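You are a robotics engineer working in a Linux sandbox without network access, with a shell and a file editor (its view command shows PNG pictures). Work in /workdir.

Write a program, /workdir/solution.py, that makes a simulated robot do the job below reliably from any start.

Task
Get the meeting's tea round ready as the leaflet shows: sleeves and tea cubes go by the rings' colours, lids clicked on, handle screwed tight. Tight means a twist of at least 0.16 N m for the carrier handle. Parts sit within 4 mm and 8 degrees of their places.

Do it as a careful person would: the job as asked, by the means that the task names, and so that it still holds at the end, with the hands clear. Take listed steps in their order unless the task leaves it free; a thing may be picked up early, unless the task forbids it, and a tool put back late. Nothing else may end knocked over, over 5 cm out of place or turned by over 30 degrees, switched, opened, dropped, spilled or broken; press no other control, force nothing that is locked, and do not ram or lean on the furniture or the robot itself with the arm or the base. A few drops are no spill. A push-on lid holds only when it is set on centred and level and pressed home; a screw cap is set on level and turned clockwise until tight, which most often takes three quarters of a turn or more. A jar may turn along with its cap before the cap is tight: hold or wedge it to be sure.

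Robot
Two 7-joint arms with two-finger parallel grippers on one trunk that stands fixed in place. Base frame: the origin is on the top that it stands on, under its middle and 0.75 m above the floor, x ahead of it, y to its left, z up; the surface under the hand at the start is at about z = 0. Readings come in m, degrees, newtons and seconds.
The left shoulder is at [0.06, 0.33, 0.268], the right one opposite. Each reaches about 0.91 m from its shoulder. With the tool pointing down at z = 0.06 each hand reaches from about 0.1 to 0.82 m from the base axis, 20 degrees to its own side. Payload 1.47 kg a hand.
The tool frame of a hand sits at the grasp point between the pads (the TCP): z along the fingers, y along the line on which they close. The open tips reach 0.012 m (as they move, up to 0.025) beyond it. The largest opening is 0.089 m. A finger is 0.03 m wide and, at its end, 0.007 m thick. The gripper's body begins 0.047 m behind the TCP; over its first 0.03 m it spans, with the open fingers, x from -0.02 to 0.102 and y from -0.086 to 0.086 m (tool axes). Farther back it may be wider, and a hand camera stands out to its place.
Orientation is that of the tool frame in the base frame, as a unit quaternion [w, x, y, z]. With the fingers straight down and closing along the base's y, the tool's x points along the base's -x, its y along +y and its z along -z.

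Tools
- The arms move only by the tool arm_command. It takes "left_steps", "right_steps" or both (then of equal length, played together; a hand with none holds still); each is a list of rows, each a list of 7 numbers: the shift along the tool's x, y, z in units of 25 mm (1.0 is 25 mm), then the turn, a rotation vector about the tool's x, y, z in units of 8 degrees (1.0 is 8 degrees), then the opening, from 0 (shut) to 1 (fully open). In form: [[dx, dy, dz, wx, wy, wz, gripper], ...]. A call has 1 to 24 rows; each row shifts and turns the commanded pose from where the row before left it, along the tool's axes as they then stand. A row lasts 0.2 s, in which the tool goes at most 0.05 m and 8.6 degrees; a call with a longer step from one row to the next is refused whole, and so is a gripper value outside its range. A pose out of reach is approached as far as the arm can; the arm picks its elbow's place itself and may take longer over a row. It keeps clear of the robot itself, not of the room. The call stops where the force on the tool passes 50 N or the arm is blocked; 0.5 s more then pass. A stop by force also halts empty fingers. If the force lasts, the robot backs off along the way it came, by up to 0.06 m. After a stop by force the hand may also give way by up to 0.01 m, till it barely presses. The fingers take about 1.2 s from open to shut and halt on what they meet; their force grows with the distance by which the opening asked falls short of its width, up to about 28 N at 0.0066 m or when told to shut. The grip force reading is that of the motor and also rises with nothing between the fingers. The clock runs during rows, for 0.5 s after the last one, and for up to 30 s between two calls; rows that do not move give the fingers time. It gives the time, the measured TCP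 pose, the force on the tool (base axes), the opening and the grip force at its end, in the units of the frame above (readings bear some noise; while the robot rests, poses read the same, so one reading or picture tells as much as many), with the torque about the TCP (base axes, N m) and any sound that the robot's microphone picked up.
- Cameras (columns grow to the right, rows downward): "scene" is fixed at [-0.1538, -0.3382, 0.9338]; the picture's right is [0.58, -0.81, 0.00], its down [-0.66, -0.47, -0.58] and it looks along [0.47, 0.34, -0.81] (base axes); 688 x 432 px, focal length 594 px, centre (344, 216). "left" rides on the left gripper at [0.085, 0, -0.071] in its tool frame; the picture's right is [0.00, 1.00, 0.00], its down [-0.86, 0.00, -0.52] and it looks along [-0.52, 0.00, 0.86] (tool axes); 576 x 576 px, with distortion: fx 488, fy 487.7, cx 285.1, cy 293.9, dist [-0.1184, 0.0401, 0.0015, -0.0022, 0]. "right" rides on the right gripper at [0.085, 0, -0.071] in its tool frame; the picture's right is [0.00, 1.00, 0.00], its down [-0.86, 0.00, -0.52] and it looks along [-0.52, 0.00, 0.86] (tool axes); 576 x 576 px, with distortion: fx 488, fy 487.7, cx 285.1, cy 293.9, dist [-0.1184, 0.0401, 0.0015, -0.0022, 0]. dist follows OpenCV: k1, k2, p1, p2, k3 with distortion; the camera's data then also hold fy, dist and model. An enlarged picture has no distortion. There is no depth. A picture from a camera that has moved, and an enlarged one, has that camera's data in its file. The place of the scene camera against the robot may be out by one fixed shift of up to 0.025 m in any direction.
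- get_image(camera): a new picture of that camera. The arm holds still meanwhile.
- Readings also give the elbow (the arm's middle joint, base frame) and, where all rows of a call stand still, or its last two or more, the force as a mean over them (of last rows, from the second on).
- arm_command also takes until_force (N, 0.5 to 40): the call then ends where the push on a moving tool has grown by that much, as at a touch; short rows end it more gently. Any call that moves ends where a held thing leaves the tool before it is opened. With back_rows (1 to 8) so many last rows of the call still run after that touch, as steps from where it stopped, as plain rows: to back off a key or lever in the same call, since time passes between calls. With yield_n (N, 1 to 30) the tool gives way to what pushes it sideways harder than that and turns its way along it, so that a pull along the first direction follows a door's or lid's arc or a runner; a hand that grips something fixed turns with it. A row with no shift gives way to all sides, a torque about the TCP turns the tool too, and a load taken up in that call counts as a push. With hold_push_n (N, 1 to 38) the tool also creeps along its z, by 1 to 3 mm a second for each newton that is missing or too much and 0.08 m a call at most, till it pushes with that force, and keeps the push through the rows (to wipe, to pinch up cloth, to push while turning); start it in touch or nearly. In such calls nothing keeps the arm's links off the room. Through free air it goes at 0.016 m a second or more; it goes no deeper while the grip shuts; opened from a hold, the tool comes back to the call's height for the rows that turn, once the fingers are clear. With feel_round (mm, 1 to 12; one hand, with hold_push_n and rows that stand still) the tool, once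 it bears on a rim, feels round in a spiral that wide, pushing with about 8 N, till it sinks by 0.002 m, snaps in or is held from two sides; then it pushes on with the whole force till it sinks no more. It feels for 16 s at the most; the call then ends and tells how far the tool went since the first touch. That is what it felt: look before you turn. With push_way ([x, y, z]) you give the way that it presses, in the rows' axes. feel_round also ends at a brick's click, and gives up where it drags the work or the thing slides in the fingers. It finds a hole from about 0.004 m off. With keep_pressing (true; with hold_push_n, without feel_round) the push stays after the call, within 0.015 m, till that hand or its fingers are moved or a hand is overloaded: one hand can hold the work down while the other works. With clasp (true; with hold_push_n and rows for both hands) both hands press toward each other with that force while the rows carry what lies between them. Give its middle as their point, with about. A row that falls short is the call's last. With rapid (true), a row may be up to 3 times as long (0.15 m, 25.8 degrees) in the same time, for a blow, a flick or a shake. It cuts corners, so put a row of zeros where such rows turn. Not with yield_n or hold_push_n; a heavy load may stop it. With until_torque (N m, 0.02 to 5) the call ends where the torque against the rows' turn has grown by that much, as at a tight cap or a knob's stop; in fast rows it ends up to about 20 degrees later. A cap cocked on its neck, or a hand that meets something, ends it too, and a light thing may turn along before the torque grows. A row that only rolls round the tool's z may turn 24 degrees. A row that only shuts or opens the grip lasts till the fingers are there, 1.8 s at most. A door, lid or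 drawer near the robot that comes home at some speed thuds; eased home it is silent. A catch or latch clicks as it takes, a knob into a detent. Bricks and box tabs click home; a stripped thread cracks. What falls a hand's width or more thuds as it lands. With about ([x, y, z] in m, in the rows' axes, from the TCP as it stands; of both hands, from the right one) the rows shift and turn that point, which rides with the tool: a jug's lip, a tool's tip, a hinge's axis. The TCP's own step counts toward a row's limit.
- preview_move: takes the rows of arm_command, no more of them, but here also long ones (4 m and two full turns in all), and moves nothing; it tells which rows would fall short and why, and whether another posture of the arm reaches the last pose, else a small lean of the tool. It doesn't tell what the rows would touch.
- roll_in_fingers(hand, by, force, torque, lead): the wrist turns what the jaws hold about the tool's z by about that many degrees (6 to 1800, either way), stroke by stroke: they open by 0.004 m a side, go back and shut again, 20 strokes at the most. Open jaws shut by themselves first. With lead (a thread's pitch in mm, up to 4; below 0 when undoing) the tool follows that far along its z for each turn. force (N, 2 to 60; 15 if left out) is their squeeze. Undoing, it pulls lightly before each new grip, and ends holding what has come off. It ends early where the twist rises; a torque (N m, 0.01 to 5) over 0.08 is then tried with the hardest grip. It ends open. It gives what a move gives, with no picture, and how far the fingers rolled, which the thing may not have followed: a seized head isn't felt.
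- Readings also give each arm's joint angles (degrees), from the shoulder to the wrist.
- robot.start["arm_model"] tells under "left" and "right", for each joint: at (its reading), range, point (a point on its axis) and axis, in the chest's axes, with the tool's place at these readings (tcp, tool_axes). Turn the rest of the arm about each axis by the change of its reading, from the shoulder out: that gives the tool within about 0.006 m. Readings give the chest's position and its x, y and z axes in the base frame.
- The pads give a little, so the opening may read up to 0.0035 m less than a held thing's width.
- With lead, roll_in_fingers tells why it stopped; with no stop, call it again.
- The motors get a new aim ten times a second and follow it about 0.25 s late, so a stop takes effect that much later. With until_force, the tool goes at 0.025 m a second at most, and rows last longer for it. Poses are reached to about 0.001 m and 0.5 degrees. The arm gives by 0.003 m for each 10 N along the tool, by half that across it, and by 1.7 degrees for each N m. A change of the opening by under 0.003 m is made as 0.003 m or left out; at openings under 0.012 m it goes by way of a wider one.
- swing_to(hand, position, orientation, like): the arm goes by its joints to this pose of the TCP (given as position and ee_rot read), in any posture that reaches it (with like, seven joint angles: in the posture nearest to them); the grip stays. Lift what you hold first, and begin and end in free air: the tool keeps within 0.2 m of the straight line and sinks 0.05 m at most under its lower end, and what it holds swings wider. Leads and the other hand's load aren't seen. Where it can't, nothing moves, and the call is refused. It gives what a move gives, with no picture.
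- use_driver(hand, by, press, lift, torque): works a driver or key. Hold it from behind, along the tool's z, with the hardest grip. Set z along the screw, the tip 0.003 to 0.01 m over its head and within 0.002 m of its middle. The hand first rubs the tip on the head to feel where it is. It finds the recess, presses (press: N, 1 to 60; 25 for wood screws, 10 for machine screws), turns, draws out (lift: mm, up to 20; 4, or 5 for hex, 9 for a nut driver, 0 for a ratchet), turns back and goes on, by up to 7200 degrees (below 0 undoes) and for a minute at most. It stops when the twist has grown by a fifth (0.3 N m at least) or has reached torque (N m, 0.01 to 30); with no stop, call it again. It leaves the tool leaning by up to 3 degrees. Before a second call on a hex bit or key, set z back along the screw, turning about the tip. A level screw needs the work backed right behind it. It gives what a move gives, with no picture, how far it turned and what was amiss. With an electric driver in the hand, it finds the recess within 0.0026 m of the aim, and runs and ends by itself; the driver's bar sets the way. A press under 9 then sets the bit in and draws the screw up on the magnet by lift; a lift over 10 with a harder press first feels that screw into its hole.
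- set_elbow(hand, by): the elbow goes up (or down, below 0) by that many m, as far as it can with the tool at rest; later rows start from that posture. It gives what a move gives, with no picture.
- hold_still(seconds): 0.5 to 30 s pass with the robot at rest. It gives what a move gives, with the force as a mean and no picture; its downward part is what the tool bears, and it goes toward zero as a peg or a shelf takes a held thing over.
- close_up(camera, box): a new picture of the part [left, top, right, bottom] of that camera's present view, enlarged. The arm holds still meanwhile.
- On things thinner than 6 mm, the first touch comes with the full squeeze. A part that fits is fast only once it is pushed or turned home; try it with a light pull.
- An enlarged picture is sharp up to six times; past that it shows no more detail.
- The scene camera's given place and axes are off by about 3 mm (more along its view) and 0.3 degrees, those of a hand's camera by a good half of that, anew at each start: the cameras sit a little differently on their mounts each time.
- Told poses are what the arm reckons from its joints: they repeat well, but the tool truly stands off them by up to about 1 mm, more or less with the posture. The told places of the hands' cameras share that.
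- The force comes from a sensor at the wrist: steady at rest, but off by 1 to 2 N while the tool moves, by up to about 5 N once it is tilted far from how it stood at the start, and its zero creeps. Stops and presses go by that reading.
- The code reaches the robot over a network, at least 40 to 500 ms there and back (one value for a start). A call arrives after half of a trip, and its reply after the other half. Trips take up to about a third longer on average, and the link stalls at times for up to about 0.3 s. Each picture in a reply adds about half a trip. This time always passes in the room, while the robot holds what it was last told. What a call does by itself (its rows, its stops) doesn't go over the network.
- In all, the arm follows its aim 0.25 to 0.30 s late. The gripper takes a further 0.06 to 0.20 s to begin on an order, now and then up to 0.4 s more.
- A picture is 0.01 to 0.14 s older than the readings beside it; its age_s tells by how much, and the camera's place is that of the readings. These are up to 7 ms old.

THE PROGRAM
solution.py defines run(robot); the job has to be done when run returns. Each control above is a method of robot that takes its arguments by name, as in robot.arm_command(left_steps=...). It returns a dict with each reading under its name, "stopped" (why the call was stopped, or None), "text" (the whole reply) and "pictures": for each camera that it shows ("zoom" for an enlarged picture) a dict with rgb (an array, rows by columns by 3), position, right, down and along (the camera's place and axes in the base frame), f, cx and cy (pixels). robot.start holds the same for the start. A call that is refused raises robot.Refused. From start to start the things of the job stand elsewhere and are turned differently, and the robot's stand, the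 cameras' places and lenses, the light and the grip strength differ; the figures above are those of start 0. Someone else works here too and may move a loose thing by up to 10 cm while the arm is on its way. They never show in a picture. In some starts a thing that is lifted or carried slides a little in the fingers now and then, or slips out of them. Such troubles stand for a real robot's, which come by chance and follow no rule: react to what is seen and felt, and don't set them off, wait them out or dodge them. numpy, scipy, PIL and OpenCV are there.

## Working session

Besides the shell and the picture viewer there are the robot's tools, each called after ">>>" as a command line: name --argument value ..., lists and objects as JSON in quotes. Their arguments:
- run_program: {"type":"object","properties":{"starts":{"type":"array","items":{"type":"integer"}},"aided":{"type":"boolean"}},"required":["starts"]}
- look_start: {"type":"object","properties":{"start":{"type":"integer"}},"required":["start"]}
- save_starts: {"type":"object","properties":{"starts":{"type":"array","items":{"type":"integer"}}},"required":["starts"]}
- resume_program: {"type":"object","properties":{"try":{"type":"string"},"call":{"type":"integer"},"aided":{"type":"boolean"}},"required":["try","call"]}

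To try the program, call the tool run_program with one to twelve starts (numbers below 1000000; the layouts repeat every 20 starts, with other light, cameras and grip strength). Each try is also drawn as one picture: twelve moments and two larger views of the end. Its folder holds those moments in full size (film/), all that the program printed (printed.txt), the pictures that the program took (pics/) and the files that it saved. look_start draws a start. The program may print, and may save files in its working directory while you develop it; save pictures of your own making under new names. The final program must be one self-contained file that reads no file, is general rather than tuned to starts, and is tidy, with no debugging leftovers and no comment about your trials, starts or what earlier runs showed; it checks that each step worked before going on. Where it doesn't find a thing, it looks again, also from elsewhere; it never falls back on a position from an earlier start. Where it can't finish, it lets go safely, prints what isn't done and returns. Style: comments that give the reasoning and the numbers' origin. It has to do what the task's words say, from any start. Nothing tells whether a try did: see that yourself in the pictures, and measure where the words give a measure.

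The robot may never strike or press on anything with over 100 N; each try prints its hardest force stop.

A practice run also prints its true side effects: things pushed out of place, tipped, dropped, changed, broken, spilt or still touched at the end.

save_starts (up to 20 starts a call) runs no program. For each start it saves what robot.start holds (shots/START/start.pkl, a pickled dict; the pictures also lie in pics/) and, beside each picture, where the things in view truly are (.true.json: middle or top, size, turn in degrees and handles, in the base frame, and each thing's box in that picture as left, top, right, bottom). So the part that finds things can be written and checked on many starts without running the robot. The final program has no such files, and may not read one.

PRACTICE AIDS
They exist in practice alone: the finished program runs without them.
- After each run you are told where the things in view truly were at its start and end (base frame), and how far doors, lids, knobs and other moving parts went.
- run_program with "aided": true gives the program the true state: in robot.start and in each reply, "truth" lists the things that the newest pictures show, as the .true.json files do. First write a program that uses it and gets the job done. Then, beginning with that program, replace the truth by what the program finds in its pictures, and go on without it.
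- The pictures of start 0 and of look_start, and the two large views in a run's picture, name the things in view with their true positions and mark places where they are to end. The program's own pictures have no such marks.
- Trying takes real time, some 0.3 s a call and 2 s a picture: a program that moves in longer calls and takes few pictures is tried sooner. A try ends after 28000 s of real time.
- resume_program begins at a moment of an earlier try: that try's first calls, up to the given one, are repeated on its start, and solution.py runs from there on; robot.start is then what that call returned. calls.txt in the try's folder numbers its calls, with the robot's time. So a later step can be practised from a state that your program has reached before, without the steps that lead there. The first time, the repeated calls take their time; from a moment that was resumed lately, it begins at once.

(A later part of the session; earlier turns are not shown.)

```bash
                known[key] += crowding(T, plan.grip, plan.grip.width + 10 * MM, goal_cloud, MAT_TOP)
        return known[key] + abs(hand.roll(T) - hand.roll(thing.T @ plan.hold)) / 400

    def setting_down(plan):
        costs = [at_goal(plan, goal) for goal in goals]
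        plan.goal = goals[int(np.argmin(costs))]
        return min(costs)

    def feasible(plan):
        hand, grasp, release = plan.hand, thing.T @ plan.hold, plan.goal @ plan.hold
        if not (arm_is_clear(hand, grasp, cloud) and arm_is_clear(hand, release, cloud)):
            return False
        bench.use(hand)
        return hand.can_follow([grasp @ pose(-HOVER * Z), grasp, shifted(grasp, 0.08 * Z), shifted(release, 0.05 * Z), release])

    # The costs are added stage by stage, always for the plan that is cheapest so far, which
    # spares most plans the slow stages. One that proves infeasible puts its like further back.
    stages = [reaching, taking, setting_down]
    plans, costs = zip(*((Plan(hand, grip, hold), cost) for grip, hold, cost in holds(thing, steepest) for hand in bench.hands))
    costs, stage, refusals = np.array(costs), np.zeros(len(plans), int), 0
    while costs.min() < np.inf and refusals < 40:
        k = int(np.argmin(costs))
        if stage[k] < len(stages):
            costs[k] += stages[stage[k]](plans[k])
            stage[k] += 1
        elif feasible(plans[k]):
            return plans[k]
        else:
            costs += [0.5 * (p.hand is plans[k].hand and p.hold[:3, 2] @ plans[k].hold[:3, 2] > 0.97) for p in plans]
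            costs[k] = np.inf
            refusals += 1
    return None


EOF
cat > /workdir/src/h_job.py <<'EOF'
# -------------------------------------------------------------------------------------- the job

# In the leaflet's order: how high each kind's origin ends over the carrier's face, and how far it
# sinks to get there from where it is clear of what takes it (mm).
SEATS = {"sleeve": (-6, 6), "cup": (-22, 44), "cube": (-5, 55), "lid": (33.5, 4.5), "card": (0, 12), "handle": (0, 16.5)}
RIM = CARRIER_TOP + 38 * MM     # of a cup in its well
# The most that the fingers may be pitched against a thing's axis when it is put into its place.
STEEPEST = {"sleeve": 30, "cup": 30, "cube": 30, "lid": 0, "card": 0, "handle": 0}
TIGHT = 0.24    # N m: half as much again as asked for, as the wrist's sensor is off by up to 0.04


def turns_alike(kind):
    """The turns about its own axis that leave a thing as the leaflet shows it."""
    return {"cube": (0, 90, 180, 270), "card": (0, 180), "lid": (0,)}.get(kind, range(0, 360, 15))


def place_of(kind, well=None):
    """A thing's pose in the carrier's frame. The lids' sip marks point to the card's side."""
    spot = CARRIER.SLOT * (1, 1, 0) if kind == "card" else np.zeros(3) if well is None else well
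    return pose(spot + SEATS[kind][0] * MM * Z, turn(Z, 180 * (kind == "lid")))


class Job:
    def __init__(self, robot):
        self.bench = Bench(robot)
        self.rings = None

    def run(self):
        self.rings = self.rings or dict(zip(self.bench.survey(), CARRIER.WELLS))
        for kind in SEATS:
            self.step([thing for thing in self.bench.things if thing.kind == kind])

    def step(self, things):
        """Put all these things into their places, those by the hand that is at work first."""
        bench = self.bench
        while True:
            left = [t for t in things if t.place is None]
            if not left:
                return
            thing = min(left, key=lambda t: (t.failures, t.lost or min(
                (length(t.middle - hand.base) for hand in bench.working), default=0)))
            if thing.failures >= 5:
                raise Unfinished(f"the {thing.name} could not be put into its place")
            if thing.lost:
                bench.find(thing)
            try:
                done = self.bring(thing, self.place_for(thing, things))
            except Slipped:
                hand, = bench.working
                thing.T, thing.lost, bench.held, done = pose(hand.T[:3, 3] * (1, 1, 0)), True, None, False
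                hand.set_opening(FULL_OPENING / 2)
            thing.failures += not done

    def place_for(self, thing, alike):
        """Sleeves and cubes go by their colour; a cup or a lid takes the nearest free well."""
        if thing.kind in ("card", "handle"):
            return place_of(thing.kind)
        wells = [well for colour, well in self.rings.items() if thing.colour in (colour, None)
                 and not any(t.place is not None and length((t.place[:3, 3] - well)[:2]) < 0.01 for t in alike)]
        return place_of(thing.kind, min(wells, key=lambda well: length(apply(self.bench.carrier, well) - thing.middle)))

    def bring(self, thing, place):
        """One try at putting the thing into its place; whether it is seen to sit there."""
        bench = self.bench
        receivers = [t for t in bench.things if t.place is not None and length((t.place - place)[:2, 3]) < 0.01]

        def plan():
            # A cube is let go with its middle 7 mm under the rim.
            raised = shifted(bench.carrier @ place, 36 * MM * Z * (thing.kind == "cube"))
            goals = [raised @ pose(R=turn(Z, a)) for a in turns_alike(thing.kind)]
            return choose(bench, thing, goals, STEEPEST[thing.kind], receivers) or choose(bench, thing, self.free_spots(thing), 90)

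        chosen = self.take(thing, plan)
        if chosen is None:
            return False
        if length(apply(inverse(bench.carrier), chosen.goal[:3, 3])[:2]) > 0.15:
            return self.stand_up(thing, chosen) and self.bring(thing, place)
        return self.put(thing, chosen, place, receivers)

    def free_spots(self, thing):
        """Poses in which the thing would stand upright on the mat with room all round."""
        cloud = self.bench.cloud(thing)[:, :2]
        spots = sorted(apply(self.bench.home, MAT_SPOTS), key=lambda p: length(p - thing.middle))
        spots = [p for p in spots if np.linalg.norm(cloud - p[:2], axis=1).min() > 0.06][:6]
        return [pose(p - lowest(thing.shape, np.eye(4)) * Z, turn(Z, a)) for p in spots for a in range(0, 360, 20)]

    # Taking

    def hover(self, thing, plan):
        """Plan, and bring the open hand over the thing."""
        chosen = plan()
        if chosen is not None:
            chosen.hand.asked = chosen.opening
            self.bench.travel(chosen.hand, thing.T @ chosen.hold @ pose(-HOVER * Z))
        return chosen

    def take(self, thing, plan):
        """Look at the thing from close by, go down round it, look again and grip. Gives the plan
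        that was followed, or None with the hand empty and clear."""
        bench = self.bench
        chosen = self.hover(thing, plan)
        if chosen is None:
            return None
        view, planned = chosen.hand.look(), thing.T
        bench.review(view, thing)
        if not bench.inspect(view, thing, nearby(thing)):
            return None
        if thing.kind == "lid":
            thing.T = turned_to_mark(view, thing.T)
        change = inverse(planned) @ thing.T
        if length(change[:3, 3]) > 3 * MM or np.degrees(length(rotvec(change[:3, :3]))) > 3:
            chosen = self.hover(thing, plan)
            if chosen is None:
                return None

        hand, grasp, planned = chosen.hand, thing.T @ chosen.hold, thing.middle
        thing.tries.append(grasp)
        hand.move(grasp, until_force=3)
        there = length((hand.T - grasp)[:3, 3]) < 4 * MM and bench.inspect(hand.look(), thing, [thing.T], 3 * MM)
        if there and length(thing.middle - planned) < 4 * MM:
            hand.set_opening(chosen.grip.squeeze, gripping=True)
            # The opening may read 3.5 mm under a held thing's width, and a wall's bend adds to it.
            if max(chosen.grip.width - 5 * MM, hand.asked + 1.5 * MM) < hand.opening < chosen.grip.width + 5 * MM:
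                chosen.hold = centred(thing, inverse(hand.T) @ thing.T, chosen)
                bench.held = thing
                return chosen
        self.let_go(hand, chosen.opening)
        return None

    def let_go(self, hand, opening, back=HOVER):
        hand.set_opening(opening)
        self.bench.held = None
        hand.move(hand.T @ pose(-back * Z))

    # Carrying

    def carry(self, thing, plan, goal):
        """Carry the thing to the pose `goal` and look at how it sits in the fingers now. Gives that picture."""
        hand = plan.hand
        self.bench.travel(hand, goal @ plan.hold, apply(inverse(plan.hold), thing.shape.skin))
        return self.look_at_load(thing, plan)

    def look_at_load(self, thing, plan):
        hand = plan.hand
        view = hand.look()
        expected = hand.T @ inverse(plan.hold)
        # Between flat pads a thing can slide, and swing about the closing line; a round one can
        # also rock a little.
        rock = 0.2 if thing.kind in ("cube", "card") else 3
        give = (5, 1.5 if plan.grip.wall else 0.5, 5, rock, 12, 3 if plan.grip.wall else 0.2)
        pivot = apply(hand.T, (tip_reach(hand.opening) - 5 * MM) * Z)
        fits = []
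        for slide, swing in itertools.product((0, 6 * MM), (0, -12, 12)):
            start = shifted(turned(expected, turn(hand.T[:3, 1], swing), pivot), -slide * Z)
            T = fit([view], thing.shape, start, give, 4 * MM, colour=thing.tint, axes=hand.T[:3, :3])
            fits.append((support([view], thing.shape, T, colour=thing.tint)[0], T))
            if fits[0][0] > 0.85:
                break
        score, thing.T = max(fits, key=lambda f: f[0])
        if score < GONE:
            thing.T = expected
        plan.hold = inverse(thing.T) @ hand.T
        return view

    def stand_up(self, thing, plan):
        """Set the thing down upright on the mat, to be taken anew from above."""
        hand = plan.hand
        self.carry(thing, plan, shifted(plan.goal, 15 * MM * Z))
        level = levelled(thing.T, thing.T[:3, 3])
        hand.settle(level @ plan.hold)
        hand.move(shifted(hand.T, (MAT_TOP - 3 * MM - lowest(thing.shape, level)) * Z), 0.002, until_force=2)
        thing.T = hand.T @ inverse(plan.hold)
        self.let_go(hand, plan.grip.width + 14 * MM if plan.grip.wall else 2 * thing.shape.skin[:, 1].max() + 20 * MM)
        return self.bench.inspect(hand.look(), thing, nearby(thing)) and tilt(thing.T) < 10

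    # Putting

    def aim(self, thing, plan, place, view, receivers):
        """Where the thing is to end, from a picture that shows both it and the carrier."""
        bench = self.bench
        others = bench.occluders()[1:] + [(thing.shape, thing.T)]
        T = fit([view], CARRIER, bench.carrier, (2, 2, 0.1, 0.1, 0.1, 1), 3 * MM, others)
        if support([view], CARRIER, T, others)[0] > GONE:
            bench.move_carrier(pose([*T[:2, 3], CARRIER_TOP], turn(Z, heading(T[:3, 0]))))
        goal = bench.carrier @ place
        for cup in receivers:
            if cup.kind == "cup":
                others = bench.occluders(cup) + [(thing.shape, thing.T)]
                cup.T = fit([view], CUP, cup.T, (0.7, 0.7, 0.3, 0.3, 0.3, 1), 2 * MM, others)
                goal[:2, 3] = apply(cup.T, CUP.height * Z)[:2]
        # Of the turns that count as the same, the one nearest to how the thing is held.
        now = heading(levelled(thing.T, thing.middle)[:3, 0]) - heading(goal[:3, 0])
        exact = {"cube": 90, "card": 180, "lid": 360}.get(thing.kind)
        return goal @ pose(R=turn(Z, now - wrap(now, exact) if exact else now))

    def put(self, thing, plan, place, receivers):
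        bench, hand = self.bench, plan.hand
        clear = (SEATS[thing.kind][1] + 10) * MM * Z
        view = self.carry(thing, plan, shifted(pose((bench.carrier @ place)[:3, 3], plan.goal[:3, :3]), clear))
        goal = self.aim(thing, plan, place, view, receivers)
        hand.settle(shifted(goal, clear) @ plan.hold)
        fitted = getattr(self, f"lower_{thing.kind}")(thing, plan, goal)
        left_at, thing.T = hand.T @ inverse(plan.hold), goal
        self.let_go(hand, plan.grip.width + (3 if thing.kind == "cube" else 12) * MM, 80 * MM)
        if thing.kind == "cube":
            seen = self.square_up(hand, thing, bench.carrier @ place)
        else:
            seen = bench.inspect(hand.look(), thing, [goal, left_at], 3 * MM)
        if seen and fitted and misplaced(thing, bench.carrier @ place) < 0.8:
            thing.place = place
        return thing.place is not None

    def touch_down(self, plan, goal, force=2):
        """Lower the thing at 10 mm a second till it bears; gives how far it is over its goal."""
        plan.hand.move(shifted(goal, -2 * MM * Z) @ plan.hold, 0.002, until_force=force)
        return (plan.hand.T @ inverse(plan.hold) - goal)[2, 3]

    def lower_sleeve(self, thing, plan, goal):
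        self.touch_down(plan, shifted(goal, 1 * MM * Z))
        return True

    def lower_cup(self, thing, plan, goal):
        plan.hand.move(shifted(goal, 12 * MM * Z) @ plan.hold, until_force=2)
        return self.lower_sleeve(thing, plan, goal)

    def lower_cube(self, thing, plan, goal):
        """The fingers' backing strips don't fit into a cup, so the tips go in by 5 mm only."""
        T = goal @ plan.hold
        dip = 5 * MM if angle_between(T[:3, 2], -Z) < 6 else 2 * MM
        tips = apply(T, corners(gripper_boxes(plan.grip.width)[:2]))[:, 2].min()
        plan.hand.move(shifted(T, (RIM - dip - tips) * Z), 0.003, until_force=2)
        return True

    def square_up(self, hand, cube, goal):
        """A cube hops by a few millimetres as it lands. Shut fingers do fit into the cup: pressed
        on the cube's top they drag it to its goal. Gives whether the cube is in the cup."""
        hand.asked = 0
        for tries_left in (3, 2, 1, 0):
            R = pointing(heading(hand.T[:3, 0]))
            # The camera looks nearly straight into the cup from here.
            hand.move(pose(goal[:3, 3] + 0.11 * Z - 0.045 * R[:, 0], R))
            starts = [turned(cube.T, turn(Z, a), cube.middle) for a in (0, -22, 22, 45)]
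            if not self.bench.inspect(hand.look(), cube, starts):
                return False
            if misplaced(cube, goal) < 0.45 or not tries_left:
                return True
            offset = (goal[:3, 3] - cube.middle) * (1, 1, 0)
            twist = turn(Z, wrap(heading(goal[:3, 0]) - heading(cube.T[:3, 0]), 90))
            touch = pose(goal[:3, 3] - 0.7 * offset + (CUBE.high[2] + tip_reach(0)) * Z, R)
            hand.settle(shifted(touch, 45 * MM * Z))
            hand.move(shifted(touch, 5 * MM * Z), until_force=2)
            hand.move(shifted(touch, -2 * MM * Z), 0.002, until_force=1.5)
            dragged = shifted(turned(hand.T, twist, cube.middle), offset)
            hand.command(3 * [hand.T] + hand.way(hand.T, dragged, 0.001)[:18] + 2 * [dragged], hold_push_n=3)
            hand.move(shifted(hand.T, 50 * MM * Z))
            cube.T = goal

    def lower_lid(self, thing, plan, goal):
        """A centred lid drops over the rim and stops 1 mm short of home; one that is off by more
        than about 1.5 mm bears on the rim 3 mm higher, and must not be pressed there."""
        hand = plan.hand
        hand.heard = ""
        if self.touch_down(plan, goal) > 2.8 * MM:
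            hand.press(8, feel_round=3)
        for force in (12, 18, 25, 32, 38):
            if "snap" not in hand.heard:
                hand.press(force)
        return "snap" in hand.heard

    def lower_card(self, thing, plan, goal):
        if self.touch_down(plan, goal, 3) > 4 * MM:
            plan.hand.press(8, feel_round=3)
        return True

    def lower_handle(self, thing, plan, goal):
        """The handle slips 12 mm over the stud before its thread starts; three turns make it tight."""
        hand = plan.hand
        if self.touch_down(plan, goal, 3) > 10 * MM:
            hand.press(8, feel_round=3)
        for _ in range(3):
            hand.note(hand.robot.roll_in_fingers(hand=hand.side, by=1440, force=25, torque=TIGHT, lead=1.25))
            if "torque" in hand.stop:
                return True
        return False


def centred(thing, in_tool, plan):
    """The tool's pose in the thing's frame once the pads have closed on it and centred it."""
    met = apply(in_tool, plan.grip.height * Z)
    if thing.kind in ("cube", "card"):
        face = max((side * axis for axis in in_tool[:3, :3].T for side in (-1, 1)), key=lambda axis: axis[1])
        in_tool = turned(in_tool, turn_onto(face, Y), met)
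    return inverse(shifted(in_tool, (apply(inverse(plan.hold), plan.grip.height * Z) - met) * Y))


def misplaced(thing, goal):
    """How far the thing is from its goal, as a share of the 4 mm and 8 degrees allowed."""
    off = inverse(goal) @ thing.T
    twist = wrap(heading(off[:3, 0]), 90) if thing.kind in ("cube", "card") else 0
    return max(length(apply(off, thing.shape.middle) - thing.shape.middle) / (4 * MM), np.hypot(tilt(off), twist) / 8)


def run(robot):
    job = Job(robot)
    try:
        job.run()
    except Unfinished as reason:
        print(f"Not finished: {reason}.")
    job.bench.use(None)
EOF
cd /workdir/dev && python3 - <<'EOF'
from ed import *
sub('src/d_find.py','''        self.tries = []         # the tool's pose at each try to take it
''','''        self.tries = []         # the tool's pose at each try to take it
        self.failures = 0
''')
EOF
cat > /workdir/dev/trace.py <<'EOF'


# ---- dev tracing (not part of the solution)
import time as _time, pickle as _pickle, functools as _ft, os as _os, json as _json
_S={'truth':None,'clock':0,'t0':_time.time(),'pic':0,'call':0,'prev':0}
def mm(v): return np.round(np.asarray(v)*1000,1).tolist()
def P(*a):
    with open('trace.txt','a') as f: print(f"{_S['clock']:4.0f}",*a,file=f)
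_NAME={'sleeve':'sleeve','cup':'small tea cup','cube':'cube','lid':'lid','card':'card','handle':'handle'}
def _tr(thing,T=None):
    T=thing.T if T is None else T
    if T is None: return ''
    m=apply(T,thing.shape.middle); s=f"@{np.round(m*1000).astype(int).tolist()} t{tilt(T):.0f}"
    c=[(length(np.array(u['centre'])-m),u) for u in _S['truth'] or [] if _NAME[thing.kind] in u['name'] and (thing.colour not in RING_COLOURS or thing.colour in u['name'])]
    if c:
        d,u=min(c,key=lambda a:a[0])
        if d<.04 or thing.kind not in('lid',):
            s+=f" err{mm(m-np.array(u['centre']))} tt{u['tilt']}"
            if thing.kind in('cube','card','lid'): s+=f" yaw{wrap(heading(T[:3,0])-u['yaw']+90,{'cube':90,'card':180,'lid':360}[thing.kind]):.0f}"
    return s.replace(', ',',')
class _Robot:
    def __init__(s,r,n=0): s._r=r; s.start=r.start; s.Refused=r.Refused; s.n=n
    def __getattr__(s,name):
        f=getattr(s._r,name)
        def g(**k):
            s.n+=1
            try: r=f(**k)
            except s._r.Refused as e: P('REFUSED',name,str(e)[:150]); raise
            _S['clock']=r.get('clock',_S['clock']); _S['call']=s.n
            if name=='get_image': _S['truth']=r.get('truth'); _S['pic']=s.n
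            if name=='preview_move' and 'every row' not in r['text']: _S['prev']+=1; _S['why']=r['text'].split(': ')[-1][:40]
            h=k.get('hand') or ('left' if 'left_steps' in k else 'right')
            st=(r.get('stopped') or '').split(';')[0].split('): ')[-1]
            if name=='roll_in_fingers' or r.get('heard') or 'feel_round' in k or 'hold_push_n' in k or (st and 'as was asked' not in st):
                P(f"   #{s.n} {name.replace('arm_command','')}",*[f'{a}={b}' for a,b in k.items() if 'steps' not in a and a!='hand'],'|',st[:70],*[f'{a}={b}' for a,b in r.items() if a in('heard','fingers rolled','strokes') or 'went since' in a],mm(r[h+'_position']),'w',mm(r[h+'_width']),'F',r[h+'_force'],'M',r[h+'_moment'][2])
            return r
        return g
def _wrap(owner,name,after,before=None):
    f=getattr(owner,name) if owner else globals()[name]
    @_ft.wraps(f)
    def g(*a,**k):
        if before: before(*a,**k)
        t=_time.process_time(); r=f(*a,**k); _S['cpu']=_time.process_time()-t; after(r,*a,**k); return r
    setattr(owner,name,g) if owner else globals().__setitem__(name,g)
def _bp(r,views,thing,*a,**k):
    if _S.pop('insp',None): P(f"  inspect#{_S['pic']}",thing.name,f"{r[0]:.2f}",_tr(thing,r[1]),'' if r[0]>=SEEN else 'LOST')
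def _sup(r,*a,**k): _S['sups']=(_S.get('sups',[])+[round(float(r[0]),2)])[-6:]
_wrap(None,'best_pose',_bp); _wrap(None,'support',_sup)
_wrap(Bench,'inspect',lambda *a,**k:None,lambda *a,**k:_S.__setitem__('insp',1))
def _search(r,b,views,*a,**k):
    new=[t for t in _S['lost'] if not t.lost]
    P(f"search#{_S['pic']} cpu{_S['cpu']:.0f} found",[t.name+_tr(t) for t in new] if len(new)<6 else len(new),'missing',[t.name for t in b.things if t.lost])
_wrap(Bench,'search',_search,lambda b,*a,**k:_S.__setitem__('lost',[x for x in b.things if x.lost]))
def _rev(r,b,*a):
    for t in b.things:
        if t.lost and t not in _S['was']: P(f"  review#{_S['pic']} LOST",t.name,_tr(t))
_wrap(Bench,'review',_rev,lambda b,*a:_S.__setitem__('was',[x for x in b.things if x.lost]))
def _ch(r,b,t,goals,*a,**k):
    x=f"refused{_S['prev']} ({_S['why']})" if _S['prev'] else ''; _S['prev']=0
    if r is None: P('plan',t.name,'NONE',f"cpu{_S['cpu']:.1f}",x); return
    G=t.T@r.hold; Rr=r.goal@r.hold
    P('plan',t.name,r.hand.side,f"lean{angle_between(G[:3,2],-Z):.0f}/{angle_between(Rr[:3,2],-Z):.0f} roll{r.hand.roll(G):.0f}/{r.hand.roll(Rr):.0f} open{r.opening*1000:.0f} goal{np.round(r.goal[:2,3]*1000).astype(int).tolist()} cpu{_S['cpu']:.1f}",x)
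_wrap(None,'choose',_ch)
_wrap(Job,'look_at_load',lambda r,j,t,p:P(f"  load#{_S['pic']}",t.name,max(_S['sups']),_tr(t),'w',mm(p.hand.opening),'moved',mm(inverse(p.hold)[:3,3]-_S['h0'])),lambda j,t,p:(_S.__setitem__('h0',inverse(p.hold)[:3,3]),_S.__setitem__('sups',[])))
_wrap(Job,'aim',lambda r,j,t,*a:P('  aim',mm(r[:2,3]),'carrier',mm(j.bench.carrier[:2,3]),f"{heading(j.bench.carrier[:3,0]):.1f}",_S['sups'][-1]))
_wrap(Job,'touch_down',lambda r,j,p,*a:P('  touch',mm(r),'at',mm((p.hand.T@inverse(p.hold))[:2,3]),'F',p.hand.force.tolist(),'stop' if p.hand.stop else ''))
_wrap(Job,'put',lambda r,j,t,p,place,*a:P('  =>',t.name,'OK' if r else 'FAILED',f"{misplaced(t,j.bench.carrier@place):.2f}"))
_wrap(Job,'take',lambda r,j,t,*a:None if r else P('  take FAILED',t.name))
_wrap(Bench,'calibrate',lambda r,b,h:P('calib',h.side,mm(h.mount[:3,3]),mm(b.carrier[:3,3])))
def _look(v,h,*a,**k):
    with open('looks.pkl','ab') as f: _pickle.dump(dict(call=_S['pic'],side=h.side,T=h.T,opening=h.opening,mount=h.mount,gains=h.gains,truth=_S['truth']),f)
_wrap(Hand,'look',_look)
_G=globals()
class _Pk(_pickle.Pickler):
    def persistent_id(s,o):
        if isinstance(o,_Robot): return 'robot'
        if isinstance(o,type) and _G.get(o.__name__) is o: return o.__name__
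        if isinstance(o,(Round,Block,Carrier)):
            for k,v in _G.items():
                if v is o: return k
class _Un(_pickle.Unpickler):
    def persistent_load(s,k): return _S['robot'] if k=='robot' else _G[k]
def _save(j,t,*a):
    _os.makedirs('states',exist_ok=True)
    with open(f"states/{_S['call']}.pkl",'wb') as f: _Pk(f).dump(j)
    P('bring',t.name,'call',_S['call'])
_wrap(Job,'bring',lambda *a:None,_save)
_run=run
def run(robot):
    global Job
    try:
        if 'arm_model' in robot.start and robot.start.get('clock',0)<1: _run(_Robot(robot))
        else:
            path=open('/workdir/dev/resume.txt').read().strip(); n=int(_os.path.basename(path)[:-4])
            _S['robot']=_Robot(robot,n); _S['call']=n
            job=_Un(open(path,'rb')).load(); cls=Job; Job=lambda r:job
            for t in job.bench.things: t.failures=0
            _run(_S['robot'])
    except Exception:
        import traceback; P(traceback.format_exc()); raise
    finally:
        import resource
        P(f"END real{_time.time()-_S['t0']:.0f} cpu{_time.process_time():.0f} mem{resource.getrusage(resource.RUSAGE_SELF).ru_maxrss//1024}")
EOF
cd /workdir && dev/build.sh dev/trace.py && cat > dev/names.py <<'EOF'
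# poor man's pyflakes: global names used but never defined, and top-level names never used
import ast,builtins,sys,symtable
src=open('/workdir/solution.py').read(); top=symtable.symtable(src,'s','exec')
defined={s.get_name() for s in top.get_symbols() if s.is_assigned() or s.is_imported() or s.is_namespace()}
used=set()
def walk(t):
    for s in t.get_symbols():
        if s.is_referenced() and (s.is_global() or t is top): used.add(s.get_name())
        if t is not top and t.get_type()=='function' and s.is_local() and not s.is_referenced() and not s.get_name().startswith(('_','.')) and not any(s.get_name() in [x.get_name() for x in c.get_symbols()] for c in t.get_children()): print('unused local',t.get_name(),s.get_name())
    for c in t.get_children(): walk(c)
walk(top)
print('undefined',sorted(n for n in used-defined if not hasattr(builtins,n))); print('unused',sorted(defined-used))
tree=ast.parse(src); attrs={n.attr for n in ast.walk(tree) if isinstance(n,ast.Attribute) and isinstance(n.ctx,ast.Load)}
print('unused methods',[f.name for c in tree.body if isinstance(c,ast.ClassDef) for f in c.body if isinstance(f,ast.FunctionDef) and f.name not in attrs and not f.name.startswith('__')])
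print('long lines',[i+1 for i,l in enumerate(src.split('\n')) if len(l)>120][:30])
EOF
python3 dev/names.py | grep -v "unused local \(lambda\|_\)"; cat > dev/e5.py <<'EOF'
from v import *
t=Thing('sleeve','red'); t.T=pose([.4,.1,.008])
for kind in('sleeve','cup'):
    t=Thing(kind,'red'); t.T=pose([.4,.1,.008]); seen=set()
    for grip,hold,cost in holds(t,30):
        own=apply(inverse(hold),t.shape.skin)
        if abs(heading(hold[:3,0]))<8: print(kind,round(cost,2),np.round(hold[:3,2],2),np.round(hold[:3,3]*1000),[round(gap(gripper_boxes(grip.width+k*MM),own)*1000,1) for k in (0,4,14)])
EOF
cd dev; python3 e5.py | awk 'NR%2==1' | head -40
```

```text
1706 solution.py
unused local edges across
unused local edges rings
unused local sample self
unused local residuals T
unused local white_balance face
unused local ring_colour ring
unused local hung rim
unused local hung centre
unused local cube_poses middle
unused local rough T
unused local way at
unused local bodies but
unused local rise self
unused local search name
unused local holds steepest
unused local run kind
unused local place_for alike
unused local plan raised
unused local free_spots cloud
unused local look_at_load self
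unused local aim plan
unused local touch_down self
unused local lower_sleeve thing
unused local lower_cube self
unused local lower_cube thing
unused local lower_lid thing
unused local lower_card thing
unused local lower_handle thing
unused local persistent_id s
unused local persistent_load s
unused local run cls
undefined []
unused ['_json']
unused methods ['lower_cup', 'lower_cube', 'lower_lid', 'lower_card', 'lower_handle', 'persistent_id', 'persistent_load']
long lines [896, 1018, 1093, 1108, 1188, 1250, 1274, 1279, 1299, 1365, 1617, 1622, 1634, 1637, 1638, 1649, 1655, 1665, 1667, 1668, 1669, 1670, 1674, 1706]
sleeve 0.0 [ 0.   -0.12 -0.99] [ 0. 29. 38.] [np.float64(-0.5), np.float64(0.6), np.float64(4.4)]
sleeve 0.4 [-0.21 -0.12 -0.97] [ 2. 29. 37.] [np.float64(0.4), np.float64(0.9), np.float64(3.4)]
sleeve 0.4 [ 0.21 -0.12 -0.97] [-2. 29. 37.] [np.float64(-1.4), np.float64(0.6), np.float64(3.4)]
sleeve 1.6 [-0.21 -0.12 -0.97] [ 3. 29. 43.] [np.float64(0.4), np.float64(1.0), np.float64(4.1)]
sleeve 1.6 [ 0.21 -0.12 -0.97] [-3. 29. 43.] [np.float64(0.4), np.float64(1.0), np.float64(4.6)]
sleeve 2.5 [-0.21 -0.12 -0.97] [ 4. 30. 48.] [np.float64(0.4), np.float64(1.0), np.float64(4.9)]
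sleeve 2.5 [ 0.21 -0.12 -0.97] [-4. 30. 48.] [np.float64(0.4), np.float64(1.0), np.float64(4.9)]
sleeve 0.67 [-0.34 -0.11 -0.93] [ 3. 29. 37.] [np.float64(-0.8), np.float64(-0.8), np.float64(3.3)]
sleeve 0.67 [ 0.34 -0.11 -0.93] [-3. 29. 37.] [np.float64(-1.4), np.float64(0.2), np.float64(1.5)]
sleeve 1.87 [-0.34 -0.11 -0.93] [ 5. 29. 43.] [np.float64(0.2), np.float64(0.2), np.float64(4.8)]
sleeve 1.87 [ 0.34 -0.11 -0.93] [-5. 29. 43.] [np.float64(0.2), np.float64(0.2), np.float64(4.8)]
sleeve 2.77 [-0.34 -0.11 -0.93] [ 7. 30. 47.] [np.float64(0.4), np.float64(0.7), np.float64(4.8)]
sleeve 2.77 [ 0.34 -0.11 -0.93] [-7. 30. 47.] [np.float64(0.4), np.float64(0.7), np.float64(4.8)]
sleeve 1.0 [-0.5  -0.11 -0.86] [ 5. 28. 36.] [np.float64(-1.1), np.float64(-0.2), np.float64(3.0)]
sleeve 1.0 [ 0.5  -0.11 -0.86] [-5. 28. 36.] [np.float64(-1.1), np.float64(-0.2), np.float64(2.4)]
sleeve 2.2 [-0.5  -0.11 -0.86] [ 8. 29. 41.] [np.float64(-0.5), np.float64(-0.2), np.float64(4.2)]
sleeve 2.2 [ 0.5  -0.11 -0.86] [-8. 29. 41.] [np.float64(-0.5), np.float64(-0.2), np.float64(4.2)]
sleeve 3.1 [-0.5  -0.11 -0.86] [10. 30. 45.] [np.float64(-0.5), np.float64(-0.2), np.float64(4.3)]
sleeve 3.1 [ 0.5  -0.11 -0.86] [-10.  30.  45.] [np.float64(-0.5), np.float64(-0.2), np.float64(4.3)]
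cup 0.0 [ 0.   -0.12 -0.99] [ 0. 29. 73.] [np.float64(-0.4), np.float64(1.6), np.float64(5.4)]
cup 0.4 [-0.21 -0.12 -0.97] [ 3. 29. 72.] [np.float64(-0.4), np.float64(1.2), np.float64(4.9)]
cup 0.4 [ 0.21 -0.12 -0.97] [-3. 29. 72.] [np.float64(-0.4), np.float64(1.2), np.float64(4.5)]
cup 1.6 [-0.21 -0.12 -0.97] [ 4. 29. 77.] [np.float64(-0.4), np.float64(1.2), np.float64(5.7)]
cup 1.6 [ 0.21 -0.12 -0.97] [-4. 29. 77.] [np.float64(-0.4), np.float64(1.2), np.float64(5.9)]
cup 2.5 [-0.21 -0.12 -0.97] [ 4. 30. 81.] [np.float64(-0.4), np.float64(1.6), np.float64(6.2)]
cup 2.5 [ 0.21 -0.12 -0.97] [-4. 30. 81.] [np.float64(-0.4), np.float64(1.6), np.float64(6.2)]
cup 0.67 [-0.34 -0.11 -0.93] [ 4. 29. 72.] [np.float64(-0.4), np.float64(0.9), np.float64(4.6)]
cup 0.67 [ 0.34 -0.11 -0.93] [-4. 29. 72.] [np.float64(-0.4), np.float64(0.9), np.float64(4.6)]
cup 1.87 [-0.34 -0.11 -0.93] [ 6. 29. 76.] [np.float64(-0.4), np.float64(1.3), np.float64(5.6)]
cup 1.87 [ 0.34 -0.11 -0.93] [-6. 29. 76.] [np.float64(-0.4), np.float64(1.3), np.float64(5.6)]
cup 2.77 [-0.34 -0.11 -0.93] [ 7. 30. 80.] [np.float64(-0.4), np.float64(1.6), np.float64(6.1)]
cup 2.77 [ 0.34 -0.11 -0.93] [-7. 30. 80.] [np.float64(-0.4), np.float64(1.6), np.float64(6.1)]
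cup 1.0 [-0.5  -0.11 -0.86] [ 6. 29. 71.] [np.float64(-1.1), np.float64(0.9), np.float64(3.0)]
cup 1.0 [ 0.5  -0.11 -0.86] [-6. 29. 71.] [np.float64(-1.1), np.float64(0.9), np.float64(3.0)]
cup 2.2 [-0.5  -0.11 -0.86] [ 9. 29. 75.] [np.float64(-0.4), np.float64(1.2), np.float64(5.6)]
cup 2.2 [ 0.5  -0.11 -0.86] [-9. 29. 75.] [np.float64(-0.4), np.float64(1.2), np.float64(5.1)]
cup 3.1 [-0.5  -0.11 -0.86] [11. 30. 78.] [np.float64(-0.4), np.float64(1.2), np.float64(5.6)]
cup 3.1 [ 0.5  -0.11 -0.86] [-11.  30.  78.] [np.float64(-0.4), np.float64(1.2), np.float64(5.1)]
```

```bash
cd /workdir && ls && wc -l src/*
```

```text
dev
pics
runs
shots
solution.py
src
start0
   95 src/a_geometry.py
  201 src/b_shapes.py
  209 src/c_view.py
  270 src/d_find.py
  166 src/e_hand.py
  208 src/f_bench.py
  145 src/g_plan.py
  309 src/h_job.py
 1603 total
```

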